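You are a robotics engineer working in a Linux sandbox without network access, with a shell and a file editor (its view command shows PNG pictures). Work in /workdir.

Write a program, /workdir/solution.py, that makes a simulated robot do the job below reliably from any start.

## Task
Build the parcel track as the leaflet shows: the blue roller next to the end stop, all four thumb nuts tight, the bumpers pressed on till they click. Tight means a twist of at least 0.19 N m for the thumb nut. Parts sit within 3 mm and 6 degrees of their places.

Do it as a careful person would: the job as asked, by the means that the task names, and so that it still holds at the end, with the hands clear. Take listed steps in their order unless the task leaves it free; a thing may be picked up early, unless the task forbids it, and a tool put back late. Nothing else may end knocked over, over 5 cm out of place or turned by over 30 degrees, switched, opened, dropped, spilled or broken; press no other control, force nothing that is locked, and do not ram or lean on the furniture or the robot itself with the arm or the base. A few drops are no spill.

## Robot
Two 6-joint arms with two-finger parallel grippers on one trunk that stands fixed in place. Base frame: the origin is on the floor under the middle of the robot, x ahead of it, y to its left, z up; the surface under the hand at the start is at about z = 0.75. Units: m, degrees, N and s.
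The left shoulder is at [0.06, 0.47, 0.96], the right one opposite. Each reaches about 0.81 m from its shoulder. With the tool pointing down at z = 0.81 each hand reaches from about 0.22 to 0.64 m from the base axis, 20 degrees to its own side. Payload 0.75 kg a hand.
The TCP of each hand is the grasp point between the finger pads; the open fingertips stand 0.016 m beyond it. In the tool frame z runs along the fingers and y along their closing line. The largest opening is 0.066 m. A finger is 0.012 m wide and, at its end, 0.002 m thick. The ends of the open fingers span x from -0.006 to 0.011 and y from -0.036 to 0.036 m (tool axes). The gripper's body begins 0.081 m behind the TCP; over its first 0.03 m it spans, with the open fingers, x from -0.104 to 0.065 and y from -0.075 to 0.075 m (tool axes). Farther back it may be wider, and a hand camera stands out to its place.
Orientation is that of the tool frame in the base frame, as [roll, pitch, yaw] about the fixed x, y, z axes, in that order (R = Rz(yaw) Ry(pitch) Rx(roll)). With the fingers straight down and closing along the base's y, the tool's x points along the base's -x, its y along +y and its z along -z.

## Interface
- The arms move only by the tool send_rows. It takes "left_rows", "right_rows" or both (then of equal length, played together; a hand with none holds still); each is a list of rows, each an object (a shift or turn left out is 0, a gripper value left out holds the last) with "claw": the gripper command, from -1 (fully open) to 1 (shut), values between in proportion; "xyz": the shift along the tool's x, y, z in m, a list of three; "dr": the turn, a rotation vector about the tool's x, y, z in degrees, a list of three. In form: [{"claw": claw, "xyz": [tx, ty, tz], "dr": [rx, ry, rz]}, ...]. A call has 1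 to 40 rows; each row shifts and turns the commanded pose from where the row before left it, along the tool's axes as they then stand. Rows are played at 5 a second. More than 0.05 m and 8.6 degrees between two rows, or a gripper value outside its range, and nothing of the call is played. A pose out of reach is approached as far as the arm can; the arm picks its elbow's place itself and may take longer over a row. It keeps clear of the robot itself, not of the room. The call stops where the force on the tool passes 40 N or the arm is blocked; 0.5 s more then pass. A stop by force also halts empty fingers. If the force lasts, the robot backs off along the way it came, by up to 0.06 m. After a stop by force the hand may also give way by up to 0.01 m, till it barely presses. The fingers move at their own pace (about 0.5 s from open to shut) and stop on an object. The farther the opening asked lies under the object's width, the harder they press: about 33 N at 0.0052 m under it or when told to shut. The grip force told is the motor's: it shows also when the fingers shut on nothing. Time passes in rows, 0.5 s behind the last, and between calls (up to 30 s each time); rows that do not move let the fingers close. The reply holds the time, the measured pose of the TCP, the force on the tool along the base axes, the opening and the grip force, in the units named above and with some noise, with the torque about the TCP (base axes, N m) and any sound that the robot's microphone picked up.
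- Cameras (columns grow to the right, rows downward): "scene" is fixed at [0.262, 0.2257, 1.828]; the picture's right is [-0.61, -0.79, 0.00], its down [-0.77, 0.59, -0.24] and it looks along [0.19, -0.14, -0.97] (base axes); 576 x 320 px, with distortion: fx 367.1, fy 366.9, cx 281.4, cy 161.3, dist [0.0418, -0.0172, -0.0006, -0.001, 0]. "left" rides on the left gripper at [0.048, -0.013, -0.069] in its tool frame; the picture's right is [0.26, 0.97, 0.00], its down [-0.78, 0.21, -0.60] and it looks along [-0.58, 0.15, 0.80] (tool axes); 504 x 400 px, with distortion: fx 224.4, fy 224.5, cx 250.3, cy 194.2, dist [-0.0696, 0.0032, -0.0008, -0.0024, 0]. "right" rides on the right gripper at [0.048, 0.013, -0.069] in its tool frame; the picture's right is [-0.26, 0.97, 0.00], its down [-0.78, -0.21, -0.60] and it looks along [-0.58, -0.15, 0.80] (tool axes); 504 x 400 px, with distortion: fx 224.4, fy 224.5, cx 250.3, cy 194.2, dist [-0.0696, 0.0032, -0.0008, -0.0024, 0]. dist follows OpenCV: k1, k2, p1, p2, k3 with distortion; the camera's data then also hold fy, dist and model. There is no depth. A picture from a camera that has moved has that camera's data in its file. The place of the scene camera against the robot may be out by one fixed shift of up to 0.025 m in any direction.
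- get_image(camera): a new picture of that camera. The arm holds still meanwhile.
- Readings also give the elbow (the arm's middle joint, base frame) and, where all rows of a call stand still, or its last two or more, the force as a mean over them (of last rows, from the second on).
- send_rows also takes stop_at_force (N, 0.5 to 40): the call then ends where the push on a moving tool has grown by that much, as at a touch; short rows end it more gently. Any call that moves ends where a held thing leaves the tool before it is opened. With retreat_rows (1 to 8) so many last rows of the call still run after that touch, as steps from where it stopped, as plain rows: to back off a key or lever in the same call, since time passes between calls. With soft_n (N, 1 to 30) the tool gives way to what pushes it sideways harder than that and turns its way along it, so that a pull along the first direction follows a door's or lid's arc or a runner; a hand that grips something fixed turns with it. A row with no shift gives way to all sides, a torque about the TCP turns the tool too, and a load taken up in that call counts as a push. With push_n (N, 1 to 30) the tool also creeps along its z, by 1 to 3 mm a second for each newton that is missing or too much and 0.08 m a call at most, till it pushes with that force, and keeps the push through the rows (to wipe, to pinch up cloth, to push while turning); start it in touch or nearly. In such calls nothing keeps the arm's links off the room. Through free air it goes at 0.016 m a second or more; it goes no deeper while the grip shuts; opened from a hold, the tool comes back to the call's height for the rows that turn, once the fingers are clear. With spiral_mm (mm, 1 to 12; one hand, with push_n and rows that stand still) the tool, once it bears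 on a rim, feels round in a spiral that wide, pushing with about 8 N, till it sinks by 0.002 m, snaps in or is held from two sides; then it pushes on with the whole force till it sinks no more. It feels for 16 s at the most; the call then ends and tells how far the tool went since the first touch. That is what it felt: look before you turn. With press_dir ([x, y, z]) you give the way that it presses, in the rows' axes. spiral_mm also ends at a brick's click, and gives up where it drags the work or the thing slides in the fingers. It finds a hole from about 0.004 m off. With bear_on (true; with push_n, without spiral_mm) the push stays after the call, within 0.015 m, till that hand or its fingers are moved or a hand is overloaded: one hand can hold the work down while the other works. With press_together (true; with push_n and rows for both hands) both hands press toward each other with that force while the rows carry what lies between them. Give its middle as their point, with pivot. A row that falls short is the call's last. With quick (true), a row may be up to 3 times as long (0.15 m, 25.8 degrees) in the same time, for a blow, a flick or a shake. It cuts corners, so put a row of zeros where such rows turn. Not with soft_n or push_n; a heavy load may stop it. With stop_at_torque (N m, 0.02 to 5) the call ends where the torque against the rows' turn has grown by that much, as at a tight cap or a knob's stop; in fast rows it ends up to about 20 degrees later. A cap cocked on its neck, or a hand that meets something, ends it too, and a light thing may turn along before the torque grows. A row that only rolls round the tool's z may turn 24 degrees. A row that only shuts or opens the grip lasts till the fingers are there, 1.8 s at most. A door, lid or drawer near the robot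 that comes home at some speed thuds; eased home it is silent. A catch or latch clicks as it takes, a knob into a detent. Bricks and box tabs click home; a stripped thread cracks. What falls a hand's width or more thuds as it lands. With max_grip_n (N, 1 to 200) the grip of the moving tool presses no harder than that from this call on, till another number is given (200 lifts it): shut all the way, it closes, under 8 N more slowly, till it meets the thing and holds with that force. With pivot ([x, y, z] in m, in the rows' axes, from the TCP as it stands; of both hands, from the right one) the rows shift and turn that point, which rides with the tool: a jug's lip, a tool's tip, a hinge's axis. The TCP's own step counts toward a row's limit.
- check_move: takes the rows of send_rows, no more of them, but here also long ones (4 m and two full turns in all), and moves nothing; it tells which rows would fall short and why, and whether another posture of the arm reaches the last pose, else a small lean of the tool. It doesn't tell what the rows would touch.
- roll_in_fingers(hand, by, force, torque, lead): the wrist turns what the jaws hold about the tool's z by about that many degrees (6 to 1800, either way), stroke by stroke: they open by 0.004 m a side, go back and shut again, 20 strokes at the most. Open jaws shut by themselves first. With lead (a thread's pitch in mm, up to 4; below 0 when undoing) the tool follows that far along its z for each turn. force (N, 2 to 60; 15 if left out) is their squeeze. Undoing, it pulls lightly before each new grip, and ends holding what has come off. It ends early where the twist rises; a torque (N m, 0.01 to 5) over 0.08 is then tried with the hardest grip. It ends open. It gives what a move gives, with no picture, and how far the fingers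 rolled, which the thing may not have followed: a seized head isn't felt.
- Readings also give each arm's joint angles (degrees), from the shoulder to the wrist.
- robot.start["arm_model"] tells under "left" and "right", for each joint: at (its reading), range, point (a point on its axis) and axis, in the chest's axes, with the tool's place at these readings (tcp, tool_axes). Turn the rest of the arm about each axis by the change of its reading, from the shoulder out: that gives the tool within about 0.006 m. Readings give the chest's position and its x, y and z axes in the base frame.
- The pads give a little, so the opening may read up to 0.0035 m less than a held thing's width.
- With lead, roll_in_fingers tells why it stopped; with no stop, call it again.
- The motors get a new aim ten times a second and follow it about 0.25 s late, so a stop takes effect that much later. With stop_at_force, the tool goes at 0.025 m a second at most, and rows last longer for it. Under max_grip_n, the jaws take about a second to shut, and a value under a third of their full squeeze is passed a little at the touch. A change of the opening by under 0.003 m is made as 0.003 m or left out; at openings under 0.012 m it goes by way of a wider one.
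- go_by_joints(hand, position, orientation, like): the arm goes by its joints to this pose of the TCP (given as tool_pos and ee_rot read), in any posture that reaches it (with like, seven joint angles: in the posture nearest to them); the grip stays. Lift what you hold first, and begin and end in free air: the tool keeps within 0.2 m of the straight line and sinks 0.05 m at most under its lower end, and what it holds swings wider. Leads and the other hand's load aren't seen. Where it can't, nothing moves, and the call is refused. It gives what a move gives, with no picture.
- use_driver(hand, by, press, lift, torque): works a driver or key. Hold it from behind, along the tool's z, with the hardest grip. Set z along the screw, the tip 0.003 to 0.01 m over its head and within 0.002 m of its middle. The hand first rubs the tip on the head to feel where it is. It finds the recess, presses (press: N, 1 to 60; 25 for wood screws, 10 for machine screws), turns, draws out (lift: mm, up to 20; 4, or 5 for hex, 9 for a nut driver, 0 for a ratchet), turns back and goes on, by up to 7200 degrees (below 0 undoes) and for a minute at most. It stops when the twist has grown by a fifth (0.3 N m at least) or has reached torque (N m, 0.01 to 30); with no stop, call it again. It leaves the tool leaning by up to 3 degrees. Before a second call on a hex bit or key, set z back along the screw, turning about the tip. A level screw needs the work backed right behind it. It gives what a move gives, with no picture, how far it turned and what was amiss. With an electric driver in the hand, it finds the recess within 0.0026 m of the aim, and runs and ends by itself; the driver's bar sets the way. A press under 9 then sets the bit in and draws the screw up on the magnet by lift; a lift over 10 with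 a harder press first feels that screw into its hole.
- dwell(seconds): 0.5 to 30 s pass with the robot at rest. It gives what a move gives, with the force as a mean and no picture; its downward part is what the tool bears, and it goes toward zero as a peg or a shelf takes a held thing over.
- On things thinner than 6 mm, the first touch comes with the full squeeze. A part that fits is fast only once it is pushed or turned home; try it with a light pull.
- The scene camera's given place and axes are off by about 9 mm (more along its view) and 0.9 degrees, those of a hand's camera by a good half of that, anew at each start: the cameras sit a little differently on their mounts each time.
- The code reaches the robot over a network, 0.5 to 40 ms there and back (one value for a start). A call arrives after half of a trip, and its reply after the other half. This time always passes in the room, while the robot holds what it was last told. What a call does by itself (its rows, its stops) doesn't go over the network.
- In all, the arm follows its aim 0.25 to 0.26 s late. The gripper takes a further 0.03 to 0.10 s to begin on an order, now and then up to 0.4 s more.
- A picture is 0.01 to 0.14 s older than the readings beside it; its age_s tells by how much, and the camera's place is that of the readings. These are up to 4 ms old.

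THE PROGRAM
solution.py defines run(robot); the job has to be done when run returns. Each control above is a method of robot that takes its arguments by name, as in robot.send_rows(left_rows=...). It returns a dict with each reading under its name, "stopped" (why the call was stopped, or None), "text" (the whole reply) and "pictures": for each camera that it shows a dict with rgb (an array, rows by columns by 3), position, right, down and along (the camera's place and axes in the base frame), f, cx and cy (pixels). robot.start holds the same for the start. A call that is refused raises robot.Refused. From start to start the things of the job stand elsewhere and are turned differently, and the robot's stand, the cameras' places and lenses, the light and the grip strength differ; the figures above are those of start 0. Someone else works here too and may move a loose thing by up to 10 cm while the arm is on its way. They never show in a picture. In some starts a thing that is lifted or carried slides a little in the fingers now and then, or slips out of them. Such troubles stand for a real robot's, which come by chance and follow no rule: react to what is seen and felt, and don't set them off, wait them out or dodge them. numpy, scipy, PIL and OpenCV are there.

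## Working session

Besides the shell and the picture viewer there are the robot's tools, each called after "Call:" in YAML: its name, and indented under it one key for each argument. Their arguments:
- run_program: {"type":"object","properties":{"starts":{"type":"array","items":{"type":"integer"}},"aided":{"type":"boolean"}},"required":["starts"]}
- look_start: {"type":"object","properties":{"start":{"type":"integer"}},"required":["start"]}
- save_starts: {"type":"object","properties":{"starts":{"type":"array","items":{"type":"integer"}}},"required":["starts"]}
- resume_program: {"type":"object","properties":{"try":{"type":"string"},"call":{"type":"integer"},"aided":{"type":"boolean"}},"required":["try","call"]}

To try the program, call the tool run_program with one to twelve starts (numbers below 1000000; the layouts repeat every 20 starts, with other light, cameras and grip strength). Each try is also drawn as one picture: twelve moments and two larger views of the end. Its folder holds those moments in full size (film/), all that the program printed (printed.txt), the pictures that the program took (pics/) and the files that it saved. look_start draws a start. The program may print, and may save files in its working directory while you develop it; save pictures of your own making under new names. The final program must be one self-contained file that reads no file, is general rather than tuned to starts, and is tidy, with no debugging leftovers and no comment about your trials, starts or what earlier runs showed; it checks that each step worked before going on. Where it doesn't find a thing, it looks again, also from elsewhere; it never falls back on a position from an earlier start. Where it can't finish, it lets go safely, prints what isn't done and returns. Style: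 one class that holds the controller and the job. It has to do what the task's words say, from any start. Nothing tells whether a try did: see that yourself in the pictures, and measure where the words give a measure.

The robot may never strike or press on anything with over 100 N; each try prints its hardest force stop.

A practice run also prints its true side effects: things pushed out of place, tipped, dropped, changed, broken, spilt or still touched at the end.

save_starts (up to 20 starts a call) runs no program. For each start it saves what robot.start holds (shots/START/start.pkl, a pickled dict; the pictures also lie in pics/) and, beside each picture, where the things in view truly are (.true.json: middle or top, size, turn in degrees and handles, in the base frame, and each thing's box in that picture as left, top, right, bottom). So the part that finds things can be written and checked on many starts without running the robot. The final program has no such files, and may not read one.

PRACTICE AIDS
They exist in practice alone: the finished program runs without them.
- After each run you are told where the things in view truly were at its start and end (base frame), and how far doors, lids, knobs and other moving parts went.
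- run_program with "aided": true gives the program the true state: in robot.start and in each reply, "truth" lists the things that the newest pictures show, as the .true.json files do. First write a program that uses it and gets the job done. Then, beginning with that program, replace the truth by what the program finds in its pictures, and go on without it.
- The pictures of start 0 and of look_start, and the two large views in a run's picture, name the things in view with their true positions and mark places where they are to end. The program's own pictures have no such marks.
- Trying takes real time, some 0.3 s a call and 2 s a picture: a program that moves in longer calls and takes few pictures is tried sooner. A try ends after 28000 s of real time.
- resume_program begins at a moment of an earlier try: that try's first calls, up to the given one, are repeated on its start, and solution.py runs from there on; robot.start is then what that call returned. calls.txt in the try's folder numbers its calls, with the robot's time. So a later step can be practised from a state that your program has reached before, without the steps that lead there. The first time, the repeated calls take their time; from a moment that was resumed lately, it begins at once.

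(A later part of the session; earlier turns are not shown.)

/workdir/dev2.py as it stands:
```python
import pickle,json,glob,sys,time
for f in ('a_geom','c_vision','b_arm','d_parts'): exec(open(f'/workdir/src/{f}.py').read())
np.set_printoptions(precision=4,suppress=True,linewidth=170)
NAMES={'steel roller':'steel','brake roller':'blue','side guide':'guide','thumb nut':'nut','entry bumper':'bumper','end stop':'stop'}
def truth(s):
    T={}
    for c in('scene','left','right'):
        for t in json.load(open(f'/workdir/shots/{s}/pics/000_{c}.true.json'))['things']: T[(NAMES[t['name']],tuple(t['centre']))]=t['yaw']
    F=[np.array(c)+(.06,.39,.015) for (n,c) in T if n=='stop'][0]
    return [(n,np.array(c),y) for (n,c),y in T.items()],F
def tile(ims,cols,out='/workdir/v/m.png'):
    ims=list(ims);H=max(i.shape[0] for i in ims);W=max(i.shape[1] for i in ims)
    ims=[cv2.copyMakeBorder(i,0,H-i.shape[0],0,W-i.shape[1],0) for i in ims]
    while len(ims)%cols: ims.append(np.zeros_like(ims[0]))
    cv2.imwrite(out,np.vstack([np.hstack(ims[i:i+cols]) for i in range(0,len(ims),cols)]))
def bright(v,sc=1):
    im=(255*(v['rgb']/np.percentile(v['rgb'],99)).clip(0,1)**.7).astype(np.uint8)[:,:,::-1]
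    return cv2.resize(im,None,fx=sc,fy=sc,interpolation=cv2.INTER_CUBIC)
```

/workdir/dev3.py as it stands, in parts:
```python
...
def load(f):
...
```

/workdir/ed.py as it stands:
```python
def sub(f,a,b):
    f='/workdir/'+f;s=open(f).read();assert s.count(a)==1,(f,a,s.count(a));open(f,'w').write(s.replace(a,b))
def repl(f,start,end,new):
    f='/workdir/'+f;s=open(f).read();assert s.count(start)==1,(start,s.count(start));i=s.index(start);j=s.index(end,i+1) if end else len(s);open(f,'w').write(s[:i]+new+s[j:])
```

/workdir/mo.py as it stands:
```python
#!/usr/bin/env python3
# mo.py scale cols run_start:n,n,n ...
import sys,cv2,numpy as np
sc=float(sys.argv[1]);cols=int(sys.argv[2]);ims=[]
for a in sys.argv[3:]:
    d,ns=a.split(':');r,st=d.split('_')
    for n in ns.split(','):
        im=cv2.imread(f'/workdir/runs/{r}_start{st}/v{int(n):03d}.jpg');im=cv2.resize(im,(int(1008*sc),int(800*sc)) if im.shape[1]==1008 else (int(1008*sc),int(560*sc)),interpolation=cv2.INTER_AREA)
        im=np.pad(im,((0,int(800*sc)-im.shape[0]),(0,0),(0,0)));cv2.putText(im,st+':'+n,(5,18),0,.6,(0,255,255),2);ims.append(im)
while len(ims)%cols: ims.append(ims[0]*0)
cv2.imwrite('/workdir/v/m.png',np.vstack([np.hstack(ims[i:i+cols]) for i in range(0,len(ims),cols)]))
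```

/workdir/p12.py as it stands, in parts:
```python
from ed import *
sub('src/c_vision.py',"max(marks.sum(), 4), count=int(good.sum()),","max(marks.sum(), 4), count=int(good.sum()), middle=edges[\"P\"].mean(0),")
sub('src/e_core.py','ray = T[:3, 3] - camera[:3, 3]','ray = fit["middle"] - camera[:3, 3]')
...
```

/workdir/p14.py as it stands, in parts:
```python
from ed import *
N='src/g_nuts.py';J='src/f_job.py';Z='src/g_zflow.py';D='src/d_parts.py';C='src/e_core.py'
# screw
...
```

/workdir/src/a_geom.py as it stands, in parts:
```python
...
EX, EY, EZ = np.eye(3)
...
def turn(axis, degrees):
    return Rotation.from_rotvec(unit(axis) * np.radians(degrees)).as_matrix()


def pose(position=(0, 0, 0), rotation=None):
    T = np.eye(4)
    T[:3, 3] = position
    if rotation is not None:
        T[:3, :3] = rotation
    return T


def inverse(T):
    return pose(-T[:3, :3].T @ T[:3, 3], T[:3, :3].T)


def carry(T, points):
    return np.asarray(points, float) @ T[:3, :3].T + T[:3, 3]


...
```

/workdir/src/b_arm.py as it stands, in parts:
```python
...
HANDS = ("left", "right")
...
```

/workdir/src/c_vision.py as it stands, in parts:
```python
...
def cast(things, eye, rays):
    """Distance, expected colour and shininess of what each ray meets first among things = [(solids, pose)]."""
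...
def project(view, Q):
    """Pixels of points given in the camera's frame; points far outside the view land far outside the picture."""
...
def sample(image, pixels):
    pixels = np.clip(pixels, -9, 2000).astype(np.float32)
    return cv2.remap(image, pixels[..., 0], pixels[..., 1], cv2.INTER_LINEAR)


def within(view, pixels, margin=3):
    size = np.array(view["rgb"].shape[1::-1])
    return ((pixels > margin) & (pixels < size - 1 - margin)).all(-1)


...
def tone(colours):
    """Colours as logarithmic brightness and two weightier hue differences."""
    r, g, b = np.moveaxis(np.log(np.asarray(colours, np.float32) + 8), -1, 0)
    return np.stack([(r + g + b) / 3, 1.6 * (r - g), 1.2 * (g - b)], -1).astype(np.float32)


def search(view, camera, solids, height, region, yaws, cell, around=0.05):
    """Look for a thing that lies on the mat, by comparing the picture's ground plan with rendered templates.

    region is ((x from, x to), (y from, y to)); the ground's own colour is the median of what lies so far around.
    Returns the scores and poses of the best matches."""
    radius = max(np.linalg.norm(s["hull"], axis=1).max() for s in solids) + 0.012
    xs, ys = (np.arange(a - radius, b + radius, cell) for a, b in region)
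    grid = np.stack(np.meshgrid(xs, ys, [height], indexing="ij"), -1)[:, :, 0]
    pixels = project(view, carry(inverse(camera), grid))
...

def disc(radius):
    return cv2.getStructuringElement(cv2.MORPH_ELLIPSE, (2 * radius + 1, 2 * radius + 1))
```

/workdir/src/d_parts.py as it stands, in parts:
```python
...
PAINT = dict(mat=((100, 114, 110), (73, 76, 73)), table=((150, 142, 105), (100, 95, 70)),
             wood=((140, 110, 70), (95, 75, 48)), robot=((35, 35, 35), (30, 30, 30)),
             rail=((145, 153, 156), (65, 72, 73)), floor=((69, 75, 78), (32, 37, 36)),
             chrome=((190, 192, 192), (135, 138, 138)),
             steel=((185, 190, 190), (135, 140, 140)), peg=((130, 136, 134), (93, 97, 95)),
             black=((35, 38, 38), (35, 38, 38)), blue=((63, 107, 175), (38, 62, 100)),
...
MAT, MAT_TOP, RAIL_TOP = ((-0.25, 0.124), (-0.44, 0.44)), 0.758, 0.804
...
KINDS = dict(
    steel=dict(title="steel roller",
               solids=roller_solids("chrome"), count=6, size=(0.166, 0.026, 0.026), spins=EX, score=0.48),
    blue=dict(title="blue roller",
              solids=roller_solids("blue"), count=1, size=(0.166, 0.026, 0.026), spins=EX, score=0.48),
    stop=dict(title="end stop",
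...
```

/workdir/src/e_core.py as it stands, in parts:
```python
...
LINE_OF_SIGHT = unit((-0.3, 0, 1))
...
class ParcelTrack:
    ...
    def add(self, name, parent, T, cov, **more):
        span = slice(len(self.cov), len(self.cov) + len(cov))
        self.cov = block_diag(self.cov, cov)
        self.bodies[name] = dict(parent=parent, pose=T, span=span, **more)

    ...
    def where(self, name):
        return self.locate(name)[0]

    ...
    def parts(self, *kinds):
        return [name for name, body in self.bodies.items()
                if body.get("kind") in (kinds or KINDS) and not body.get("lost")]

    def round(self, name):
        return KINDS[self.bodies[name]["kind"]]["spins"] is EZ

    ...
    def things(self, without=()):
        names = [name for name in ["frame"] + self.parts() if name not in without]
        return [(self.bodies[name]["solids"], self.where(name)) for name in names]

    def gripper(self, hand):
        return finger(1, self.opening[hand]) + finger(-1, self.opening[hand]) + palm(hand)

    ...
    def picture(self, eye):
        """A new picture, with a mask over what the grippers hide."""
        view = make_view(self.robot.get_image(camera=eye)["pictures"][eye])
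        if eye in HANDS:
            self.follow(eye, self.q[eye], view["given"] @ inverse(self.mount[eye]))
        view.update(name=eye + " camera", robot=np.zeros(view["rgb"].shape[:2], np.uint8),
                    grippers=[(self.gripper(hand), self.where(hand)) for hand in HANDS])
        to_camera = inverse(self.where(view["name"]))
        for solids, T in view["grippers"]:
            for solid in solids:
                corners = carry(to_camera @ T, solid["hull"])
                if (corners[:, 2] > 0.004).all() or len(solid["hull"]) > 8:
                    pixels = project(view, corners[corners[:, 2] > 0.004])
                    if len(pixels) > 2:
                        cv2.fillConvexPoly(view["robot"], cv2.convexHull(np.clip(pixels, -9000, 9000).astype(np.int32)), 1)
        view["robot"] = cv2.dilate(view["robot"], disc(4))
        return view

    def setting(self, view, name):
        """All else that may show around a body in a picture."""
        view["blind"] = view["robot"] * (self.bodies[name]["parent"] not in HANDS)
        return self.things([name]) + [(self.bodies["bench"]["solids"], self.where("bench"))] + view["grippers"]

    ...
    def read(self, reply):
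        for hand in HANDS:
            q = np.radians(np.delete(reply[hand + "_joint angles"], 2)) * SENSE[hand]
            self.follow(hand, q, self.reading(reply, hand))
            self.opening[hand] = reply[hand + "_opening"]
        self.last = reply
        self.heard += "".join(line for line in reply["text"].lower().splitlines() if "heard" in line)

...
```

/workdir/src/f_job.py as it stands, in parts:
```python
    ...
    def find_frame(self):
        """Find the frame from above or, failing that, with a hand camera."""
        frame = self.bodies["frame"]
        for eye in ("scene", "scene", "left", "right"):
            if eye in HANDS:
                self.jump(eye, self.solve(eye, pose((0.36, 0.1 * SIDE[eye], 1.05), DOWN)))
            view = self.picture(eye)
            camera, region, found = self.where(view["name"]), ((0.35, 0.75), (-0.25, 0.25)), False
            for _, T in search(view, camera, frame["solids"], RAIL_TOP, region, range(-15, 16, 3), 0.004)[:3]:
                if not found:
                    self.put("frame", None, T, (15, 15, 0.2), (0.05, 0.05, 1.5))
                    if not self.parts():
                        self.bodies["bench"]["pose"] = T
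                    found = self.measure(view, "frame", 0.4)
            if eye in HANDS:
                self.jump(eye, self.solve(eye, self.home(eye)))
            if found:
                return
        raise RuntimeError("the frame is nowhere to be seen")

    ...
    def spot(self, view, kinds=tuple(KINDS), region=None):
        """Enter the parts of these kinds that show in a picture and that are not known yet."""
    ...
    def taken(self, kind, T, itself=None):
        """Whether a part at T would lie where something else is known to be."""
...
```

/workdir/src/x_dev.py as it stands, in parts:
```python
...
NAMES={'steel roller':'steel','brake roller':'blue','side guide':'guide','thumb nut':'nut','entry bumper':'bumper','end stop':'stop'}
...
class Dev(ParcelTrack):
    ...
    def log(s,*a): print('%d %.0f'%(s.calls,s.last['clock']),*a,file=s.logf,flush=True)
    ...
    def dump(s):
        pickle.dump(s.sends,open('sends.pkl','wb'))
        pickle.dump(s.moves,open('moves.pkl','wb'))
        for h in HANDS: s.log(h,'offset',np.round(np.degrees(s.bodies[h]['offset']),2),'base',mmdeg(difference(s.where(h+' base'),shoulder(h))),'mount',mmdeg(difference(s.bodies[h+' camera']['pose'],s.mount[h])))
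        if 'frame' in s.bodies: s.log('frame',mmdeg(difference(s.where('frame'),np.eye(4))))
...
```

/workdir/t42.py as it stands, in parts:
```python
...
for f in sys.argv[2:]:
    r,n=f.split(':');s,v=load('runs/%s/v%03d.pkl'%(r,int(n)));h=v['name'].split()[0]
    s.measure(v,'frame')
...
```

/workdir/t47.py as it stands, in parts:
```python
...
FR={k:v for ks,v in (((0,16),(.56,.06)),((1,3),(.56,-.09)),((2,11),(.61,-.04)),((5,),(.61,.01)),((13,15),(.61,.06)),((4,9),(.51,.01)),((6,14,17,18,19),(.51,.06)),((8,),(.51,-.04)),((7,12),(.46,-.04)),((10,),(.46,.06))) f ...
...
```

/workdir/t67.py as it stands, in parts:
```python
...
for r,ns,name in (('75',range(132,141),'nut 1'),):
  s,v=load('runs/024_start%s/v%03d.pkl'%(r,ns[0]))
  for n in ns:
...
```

View /workdir/v/m.png

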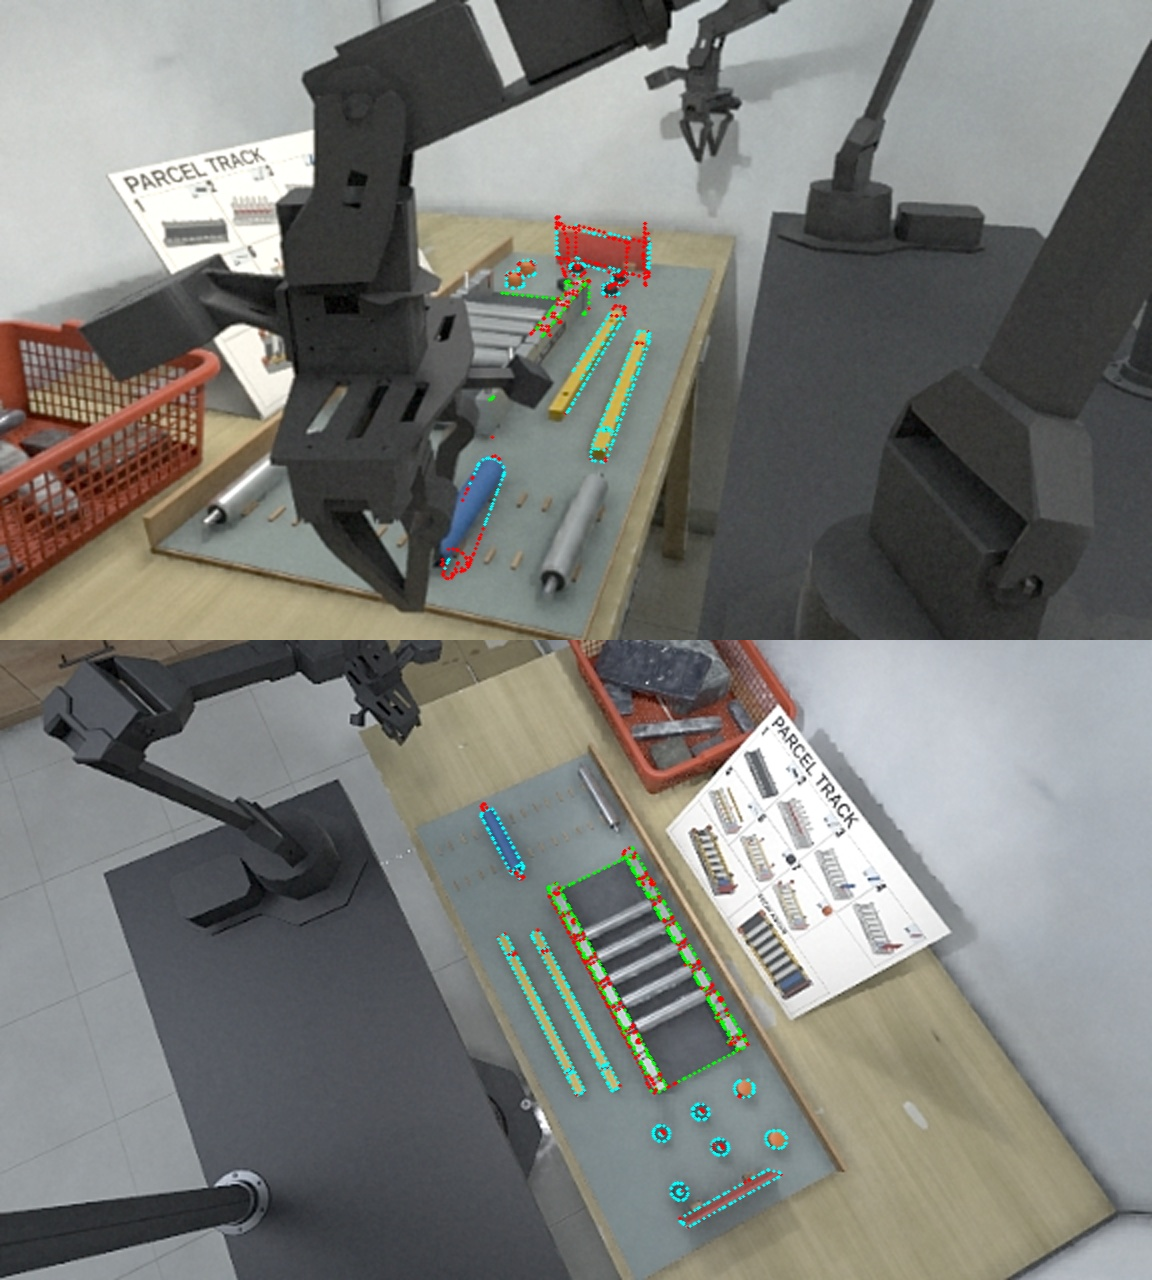

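```bash
cd /workdir && ./mo.py 0.6 2 025_108:69,71,73,75 025_119:81,85
```

```text
(no output)
```

View /workdir/v/m.png

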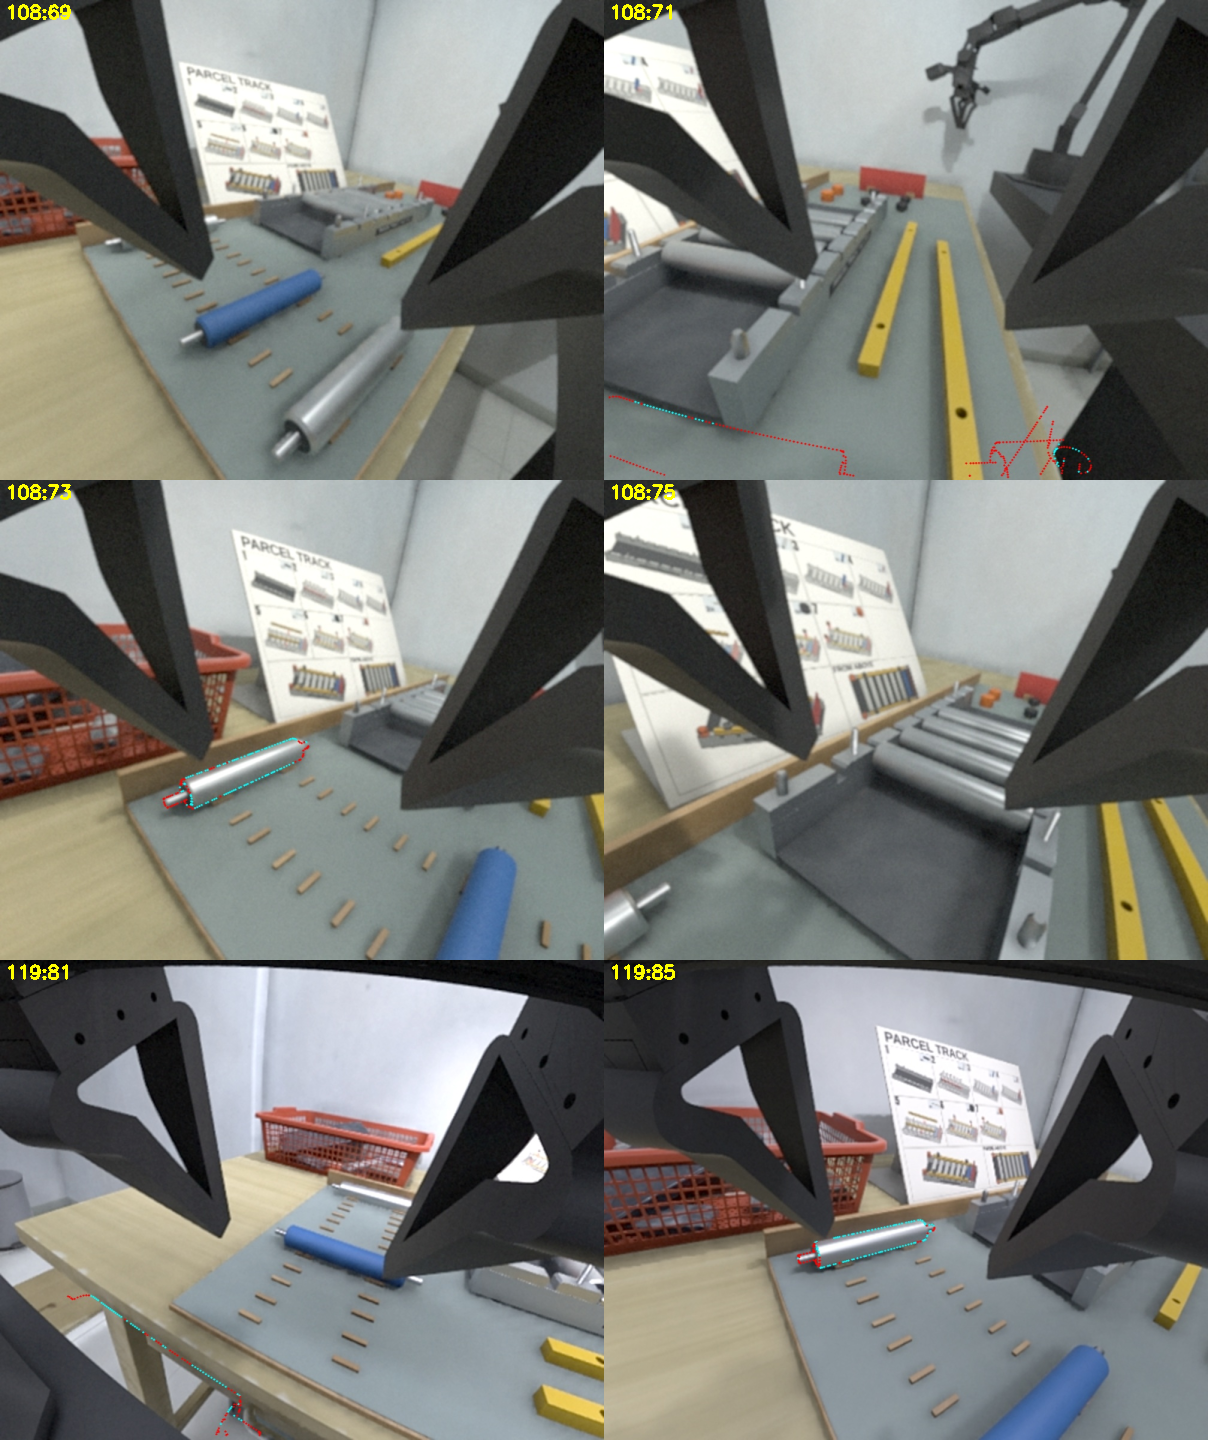

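```bash
cd /workdir && cat > t71.py <<'EOF'
# dataset of spot() pictures
import re,glob,json
out=[]
for r in sorted(glob.glob('runs/02[145]_start*')+glob.glob('runs/019_start*')):
    L=open(r+'/log.txt').read().split('\n');calls=[l for l in open(r+'/calls.txt')]
    # picture number = count of get_image calls up to that call
    pics={};n=0
    for l in calls:
        w=l.split()
        if w and w[0].rstrip(':.').isdigit():
            if 'get_image' in l: n+=1
            pics[int(w[0].rstrip(':.'))]=(n,l)
    k=0
    for l in L:
        w=l.split()
        if len(w)>3 and w[2]=='>' and w[3]=='spot':
            n,c=pics[int(w[0])];k+=1
            if k<=10: out.append((r,n,'scene' if 'scene' in c else 'hand',k))
json.dump(out,open('spots.json','w'));print(len(out),sum(o[2]=='scene' for o in out))
EOF
head -5 runs/025_start108/calls.txt | cut -c1-200; python3 t71.py; cat > t72.py <<'EOF'
from dev3 import *
S=json.load(open('spots.json'));ims=[]
sel=[o for o in S if o[3]==1 and ('025' in o[0])]
for r,n,e,k in sel:
    s,v=load('%s/v%03d.pkl'%(r,n));cell=.002
    B=s.where('bench');xs,ys=np.arange(-.28,.15,cell),np.arange(.2,.47,cell)
    grid=carry(B,np.stack(np.meshgrid(xs,ys,[MAT_TOP+.013-RAIL_TOP],indexing='ij'),-1)[:,:,0])
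    px=project(v,carry(inverse(s.where(v['name'])),grid));c=sample(v['rgb'],px);t=tone(cv2.GaussianBlur(c,(0,0),1))
    t=t-np.median(t[20:200,:25].reshape(-1,3),0)
    row=[(255*(c/np.percentile(v['rgb'],99)).clip(0,1)**.7)[:,:,::-1]]+[np.repeat((128+g*t[...,k:k+1]).clip(0,255),3,2) for k,g in enumerate((200,500,500))]
    im=np.ascontiguousarray(np.hstack(row).astype(np.uint8)[::-1]);cv2.putText(im,r[-3:],(3,12),0,.45,(0,0,255));ims.append(im)
cv2.imwrite('v/m.png',np.vstack([np.hstack(ims[i:i+3]) for i in range(0,12,3)]))
EOF
python3 t72.py
```

```text
1 2.2 s go_by_joints
2 4.2 s go_by_joints
3 5.3 s send_rows
4 5.3 s get_image
5 6.8 s send_rows
117 0
```

View /workdir/v/m.png

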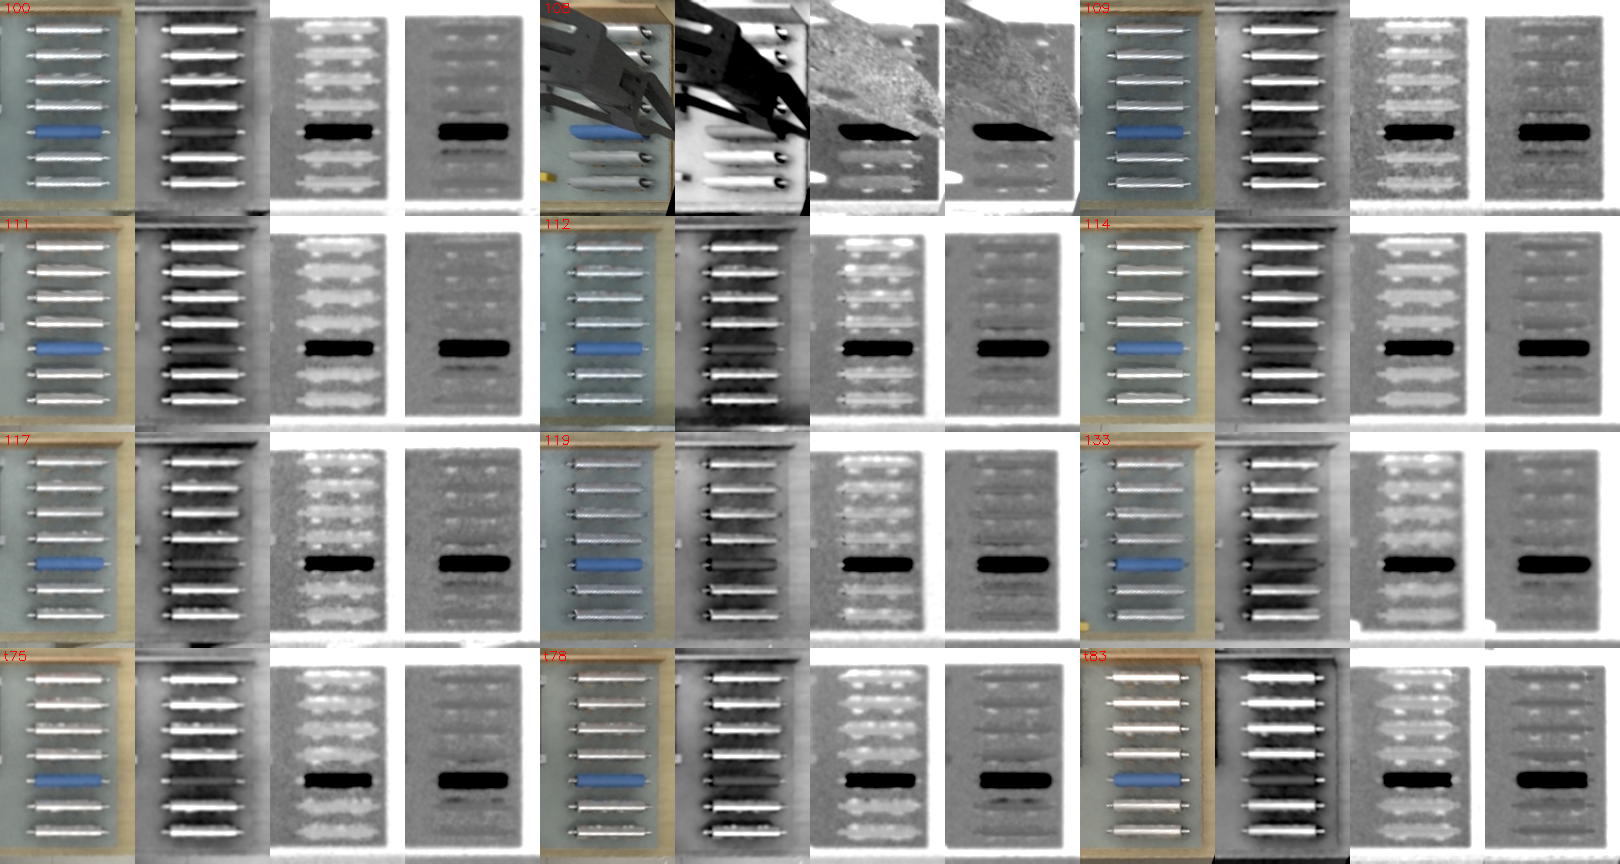

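```bash
cd /workdir && cp -r src src_bak6 && cat > p15.py <<'EOF'
from ed import *
V='src/c_vision.py';J='src/f_job.py';C='src/e_core.py';D='src/d_parts.py';Z='src/g_zflow.py'
repl(V,'def search(view','def disc(','''def search(view, camera, solids, height, region, yaws, cell, bench=None, cues=(1, 1, 1)):
    """Look for a thing that lies on the mat, by comparing the picture's ground plan with rendered templates.

    region is ((x from, x to), (y from, y to)), and cues weigh brightness and hues. Once the bench's pose is known,
    only its mat counts as ground. Returns the scores and poses of the best matches."""
    eye, radius = camera[:3, 3], max(np.linalg.norm(s["hull"], axis=1).max() for s in solids) + 0.012
    xs, ys = (np.arange(a - radius, b + radius, cell) for a, b in region)
    grid = np.stack(np.meshgrid(xs, ys, [height], indexing="ij"), -1)[:, :, 0]
    pixels = project(view, carry(inverse(camera), grid))
    seen = ground = within(view, pixels) & (sample(view["blind"], pixels) == 0)
    if bench is not None:
        behind = carry(inverse(bench), eye + (grid - eye) * (eye[2] - MAT_TOP) / (eye[2] - height))
        ground = seen & inside(behind, np.add(MAT, (0.005, -0.005)))
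    if ground.sum() < 500:
        return []

    def contrast(colours):
        if bench is not None:
            return tone(colours) - np.median(tone(colours)[ground], axis=0)
        return tone(colours) - tone(cv2.medianBlur(np.clip(colours, 0, 255).astype(np.uint8), 2 * round(0.05 / cell) + 1))

    def slide(image, kernel):
        return cv2.filter2D(np.float32(image), -1, np.ascontiguousarray(kernel, np.float32), borderType=cv2.BORDER_CONSTANT)

    plan = contrast(sample(view["rgb"], pixels)) * seen[..., None] * cues
    power, middle = (plan ** 2).sum(-1), np.r_[np.mean(region, axis=1), height]
    steps = np.arange(-round(radius / cell), round(radius / cell) + 1) * cell
    patch = np.stack(np.meshgrid(steps, steps, [0], indexing="ij"), -1)[:, :, 0]
    rays = (patch + middle - eye).reshape(-1, 3)
    rays /= np.linalg.norm(rays, axis=1, keepdims=True)
    blur = max(0.6, 0.7 * np.linalg.norm(middle - eye) / view["focal"][0] / cell)
    best, angle = np.zeros(seen.shape), np.zeros(seen.shape)
    for yaw in yaws:
        colour = cast([(solids, pose(middle, turn(EZ, yaw)))], eye, rays)[1].reshape(patch.shape)
        body = np.float32(~np.isnan(colour[..., 0]))
        colour[body == 0] = PAINT["mat"][0]
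        template = cv2.GaussianBlur(colour, (0, 0), blur)
        template = (contrast(template) if bench is None else tone(template) - tone(PAINT["mat"][0])) * cues
        window = cv2.dilate(body, disc(round(0.007 / cell)))
        energy = (template ** 2).sum(-1) * window
        match = sum(slide(plan[..., c], template[..., c] * window) for c in range(3))
        score = 2 * match / (slide(power, body) + slide(power * ground, window - body)
                             + 0.5 * (slide(seen, energy) + energy.sum()) + 1e-6)
        angle[score > best] = yaw
        best = np.maximum(best, score)
    peaks = inside(grid, region) & (best > 0.25) & (best >= cv2.dilate(best, disc(3)))
    order = np.argsort(-best[peaks])[:60]
    return [(score, pose(point, turn(EZ, yaw)))
            for score, point, yaw in zip(best[peaks][order], grid[peaks][order], angle[peaks][order])]


def inside(points, region):
    return np.all([(points[..., k] >= a) & (points[..., k] <= b) for k, (a, b) in enumerate(region)], axis=0)


def silhouette(view, camera, things, margin):
    """A mask over what some things hide in a picture, grown by so many pixels."""
    mask = np.zeros(view["rgb"].shape[:2], np.uint8)
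    for solids, T in things:
        for solid in solids:
            corners = carry(inverse(camera) @ T, solid["hull"])
            ahead = corners[:, 2] > 0.004
            if ahead.all() or (len(corners) > 8 and ahead.sum() > 2):
                pixels = np.clip(project(view, corners[ahead]), -9000, 9000).astype(np.int32)
                cv2.fillConvexPoly(mask, cv2.convexHull(pixels), 1)
    return cv2.dilate(mask, disc(margin))


''')
repl(C,'        view.update(name=eye + " camera"','    def setting','''        view.update(name=eye + " camera", grippers=[(self.gripper(hand), self.where(hand)) for hand in HANDS])
        view["blind"] = view["robot"] = silhouette(view, self.where(view["name"]), view["grippers"], 4)
        return view

''')
sub(J,'''            camera, region, found = self.where(view["name"]), ((0.35, 0.75), (-0.25, 0.25)), False
''','''            camera, region, found = self.where(view["name"]), ((0.35, 0.75), (-0.25, 0.25)), False
''')
EOF
python3 p15.py; cat > t73.py <<'EOF'
# score statistics of the part search
from dev3 import *
from t47 import FR
S=json.load(open('spots.json'));out=[]
CUES=dict(steel=(float(os.environ.get('B',.1)),1,.7))
part=int(sys.argv[1]);kinds=sys.argv[2:] or list(KINDS)
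for r,n,e,k in S[part::2]:
    s,v=load('%s/v%03d.pkl'%(r,n));cam=s.where(v['name']);above=v['name'][0]=='s';st=int(r.split('start')[1])
    for p in s.parts():
        if not s.bodies[p]['fitted']: s.bodies[p]['lost']=True
    off=s.where('frame')[:3,3]-np.r_[FR[st%20],RAIL_TOP]
    v['blind']=v['robot']|silhouette(v,cam,s.things(),1);B=s.where('bench')
    xs,ys=B[:2,3:]+np.add(MAT,(.005,-.005))
    if not above:
        ray=cam[:3,:3]@s.mount[v['name'][:-7]][:3,:3].T@LINE_OF_SIGHT;t=cam[:3,3]+ray*(MAT_TOP-cam[2,3])/ray[2]
        xs,ys=np.clip(t[0]+np.array([-.15,.15]),*xs),np.clip(t[1]+np.array([-.15,.15]),*ys)
    for kind in kinds:
        sh=KINDS[kind];h=MAT_TOP+sh['size'][2]/2;yaws=[0] if sh['spins'] is EZ else range(0,180,5 if kind=='guide' else 10)
        cuts=np.linspace(*ys,5 if above else 3)
        hits=sorted([x for stp in zip(cuts,cuts[1:]) for x in search(v,cam,sh['solids'],h,(xs,stp),yaws,.0025,B,CUES.get(kind,(1,1,1)))],key=cheapest,reverse=True)
        tr=[np.array(t['centre'])+off for t in s.truth if NAMES.get(t['name'])==kind and abs(t['centre'][2]-h)<.004];tr=[c for c in tr if inside(c,(xs,ys))]
        for c in tr:
            m=[(sc,T) for sc,T in hits if np.linalg.norm((T[:3,3]-c)[:2])<.025];px=project(v,carry(inverse(cam),c))
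            out.append((r[5:],n,above,kind,1,m[0][0] if m else 0,m[0][1] if m else None,c,bool(within(v,px)) and not sample(v['blind'],px[None,None])[0,0]))
        alltr=[(np.array(t['centre'])+off,t) for t in s.truth if NAMES.get(t['name'])==kind]
        f=[(sc,T) for sc,T in hits if not s.taken(kind,T) and all(np.linalg.norm((T[:3,3]-c)[:2])>max(.025,sh['size'][0]*.6) for c,t in alltr)]
        if f: out.append((r[5:],n,above,kind,0,*f[0],None,True))
pickle.dump(out,open('/tmp/sp%d.pkl'%part,'wb'))
EOF
cat > t74.py <<'EOF'
import pickle,numpy as np
o=sum((pickle.load(open('/tmp/sp%d.pkl'%k,'rb')) for k in (0,1)),[])
for kind in sorted({x[3] for x in o}):
  for ab in (True,False):
    t=sorted([x for x in o if x[3]==kind and x[2]==ab and x[4] and x[8]],key=lambda x:x[5]);f=sorted([x for x in o if x[3]==kind and x[2]==ab and not x[4]],key=lambda x:-x[5])
    e=np.array([np.linalg.norm((x[6][:3,3]-x[7])[:2])*1e3 for x in t if x[5]>.5])
    d=lambda x:'%.2f(%s:%d)'%(x[5],x[0].replace('_start','_')[1:],x[1])
    if t: print(kind,'scene' if ab else 'hand',len(t),'true pct',np.percentile([x[5] for x in t],[5,20,50]).round(2),'err',np.percentile(e,[50,95,100]).round(1),'\n    low',*map(d,t[:5]))
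    print('    false',*map(d,f[:6]))
EOF
export OMP_NUM_THREADS=1; time (python3 t73.py 0 & python3 t73.py 1; wait); python3 t74.py
```

```text
Traceback (most recent call last):
  File "/workdir/t73.py", line 10, in <module>
    if not s.bodies[p]['fitted']: s.bodies[p]['lost']=True
           ~~~~~~~~~~~^^^^^^^^^^
KeyError: 'fitted'
Traceback (most recent call last):
  File "/workdir/t73.py", line 10, in <module>
    if not s.bodies[p]['fitted']: s.bodies[p]['lost']=True
           ~~~~~~~~~~~^^^^^^^^^^
KeyError: 'fitted'

real	0m16.359s
user	0m16.642s
sys	0m0.118s
Traceback (most recent call last):
  File "/workdir/t74.py", line 2, in <module>
    o=sum((pickle.load(open('/tmp/sp%d.pkl'%k,'rb')) for k in (0,1)),[])
  File "/workdir/t74.py", line 2, in <genexpr>
    o=sum((pickle.load(open('/tmp/sp%d.pkl'%k,'rb')) for k in (0,1)),[])
                       ~~~~^^^^^^^^^^^^^^^^^^^^^^^^
FileNotFoundError: [Errno 2] No such file or directory: '/tmp/sp0.pkl'
```

```bash
cd /workdir && sed -i "s/if not s.bodies\[p\]\['fitted'\]/if not s.bodies[p].get('fitted',s.bodies[p]['parent'])/" t73.py; export OMP_NUM_THREADS=1; time (python3 t73.py 0 & python3 t73.py 1; wait); python3 t74.py
```

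```text
blue scene 52 true pct [0.88 0.9  0.91] err [2.8 5.3 7.3] 
    low 0.81(25_108:67) 0.81(25_108:28) 0.87(19_33:16) 0.89(21_55:16) 0.89(24_62:16)
    false 0.26(25_108:28) 0.26(25_108:67) 0.26(25_108:15)
blue hand 5 true pct [0.77 0.77 0.78] err [1.8 7.6 9. ] 
    low 0.77(25_108:34) 0.77(25_119:54) 0.78(25_119:41) 0.79(24_64:69) 0.83(25_108:30)
    false 0.32(25_112:233) 0.30(25_112:231)
bumper scene 166 true pct [0.94 0.96 0.96] err [ 2.   4.5 11. ] 
    low 0.90(24_70:132) 0.90(24_70:130) 0.91(24_70:146) 0.91(25_109:226) 0.92(24_83:308)
    false 0.90(25_108:28) 0.90(25_108:15) 0.90(25_108:67) 0.82(24_83:240) 0.79(24_83:104) 0.79(24_83:16)
bumper hand 5 true pct [0.77 0.81 0.84] err [4.9 8.6 9. ] 
    low 0.76(25_119:57) 0.83(25_119:57) 0.84(25_108:33) 0.86(25_108:33) 0.91(24_75:188)
    false 0.75(24_64:68) 0.73(25_108:29) 0.73(25_108:68) 0.68(25_108:32) 0.67(25_108:33) 0.66(25_119:55)
guide scene 144 true pct [0.85 0.89 0.92] err [1.8 3.3 9.9] 
    low 0.84(24_70:16) 0.85(25_108:15) 0.85(24_67:15) 0.85(24_67:158) 0.85(19_27:42)
    false 0.62(25_108:67) 0.62(25_108:15) 0.62(25_108:28) 0.59(24_83:176) 0.59(24_83:104) 0.59(24_83:240)
guide hand 7 true pct [0.84 0.93 0.94] err [2.6 8.1 8.9] 
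    low 0.81(25_108:32) 0.92(25_108:31) 0.94(25_119:56) 0.94(25_119:55) 0.95(25_108:32)
    false 0.47(24_64:69) 0.47(25_119:55) 0.47(24_83:310) 0.44(25_119:41) 0.43(25_119:54) 0.42(25_108:33)
nut scene 307 true pct [0.91 0.93 0.95] err [ 2.3  4.6 10.4] 
    low 0.65(24_83:307) 0.66(24_83:308) 0.67(24_83:307) 0.67(24_83:308) 0.85(25_75:131)
    false 0.89(24_53:155) 0.85(24_75:182) 0.84(24_64:156) 0.84(25_111:16) 0.83(24_64:67) 0.83(19_20:127)
nut hand 24 true pct [0.52 0.65 0.83] err [ 3.4 15.  17. ] 
    low 0.37(25_108:33) 0.52(25_119:40) 0.52(25_119:53) 0.61(24_83:309) 0.65(25_119:57)
    false 0.81(25_112:235) 0.77(25_112:237) 0.76(25_112:236) 0.74(24_75:189) 0.73(25_108:34) 0.71(24_75:188)
steel scene 264 true pct [0.55 0.67 0.74] err [ 3.4  8.4 14.2] 
    low 0.00(21_45:16) 0.42(25_119:15) 0.48(25_108:15) 0.48(25_108:15) 0.49(24_41:16)
    false 0.67(19_33:59) 0.67(19_33:69) 0.66(19_33:67) 0.66(19_33:61) 0.66(24_67:158) 0.65(19_33:65)
steel hand 8 true pct [0.5  0.53 0.59] err [ 5.5  9.6 10.1] 
    low 0.50(25_108:30) 0.51(25_119:41) 0.55(25_108:34) 0.57(24_64:69) 0.62(25_108:34)
    false 0.60(24_83:310) 0.58(24_75:186) 0.54(25_112:231) 0.51(24_75:188) 0.50(25_112:236) 0.49(25_108:33)
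stop scene 65 true pct [0.77 0.85 0.92] err [ 2.8  5.7 18.3] 
    low 0.00(25_108:15) 0.76(21_56:16) 0.76(24_56:16) 0.77(24_64:156) 0.77(24_64:16)
    false 0.79(24_83:240) 0.60(25_119:52) 0.59(25_133:125) 0.58(25_112:230) 0.58(24_75:141) 0.58(25_112:229)
stop hand 7 true pct [0.24 0.82 0.83] err [6.5 8.6 8.7] 
    low 0.00(24_64:68) 0.81(25_108:33) 0.83(25_119:53) 0.83(25_119:57) 0.83(25_119:40)
    false 0.60(25_108:33) 0.58(25_119:57) 0.58(24_75:188) 0.58(24_75:189) 0.58(25_108:34) 0.55(25_112:235)
real	6m55.647s
user	13m8.918s
sys	0m1.076s
```

```bash
cd /workdir && cat > t75.py <<'EOF'
from dev3 import *
o=sum((pickle.load(open('/tmp/sp%d.pkl'%k,'rb')) for k in (0,1)),[]);kind=sys.argv[1];ims=[];seen={}
f=sorted([x for x in o if x[3]==kind and not x[4]],key=lambda x:-x[5]);t=sorted([x for x in o if x[3]==kind and x[4] and x[8]],key=lambda x:x[5])
def few(l,n):
    out=[];seen=set()
    for x in l:
        if (x[0],x[2]) not in seen: seen.add((x[0],x[2]));out.append(x)
    return out[:n]
for x in few(f,12)+few(t,6):
    s,v=load('runs/%s/v%03d.pkl'%(x[0],x[1]));cam=s.where(v['name']);im=bright(v,3);T=x[6] if x[6] is not None else pose(x[7])
    for p in project(v,carry(inverse(cam)@T,np.vstack([q['hull'] for q in KINDS[kind]['solids'][:1]]))): cv2.circle(im,tuple((p*3).astype(int)),1,(0,0,255),-1)
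    c=(project(v,carry(inverse(cam),T[:3,3]))*3).astype(int).clip(0,1500);im=np.ascontiguousarray(np.pad(im,((130,1500),(130,1500),(0,0)))[c[1]:c[1]+260,c[0]:c[0]+260])
    cv2.putText(im,'%s %s:%d %.2f'%('T' if x[4] else 'F',x[0].replace('_start','_'),x[1],x[5]),(3,14),0,.5,(0,255,255),2);ims.append(im)
while len(ims)%6: ims.append(ims[0]*0)
cv2.imwrite('v/m.png',np.vstack([np.hstack(ims[i:i+6]) for i in range(0,len(ims),6)]))
EOF
python3 t75.py steel
```

```text
(no output)
```

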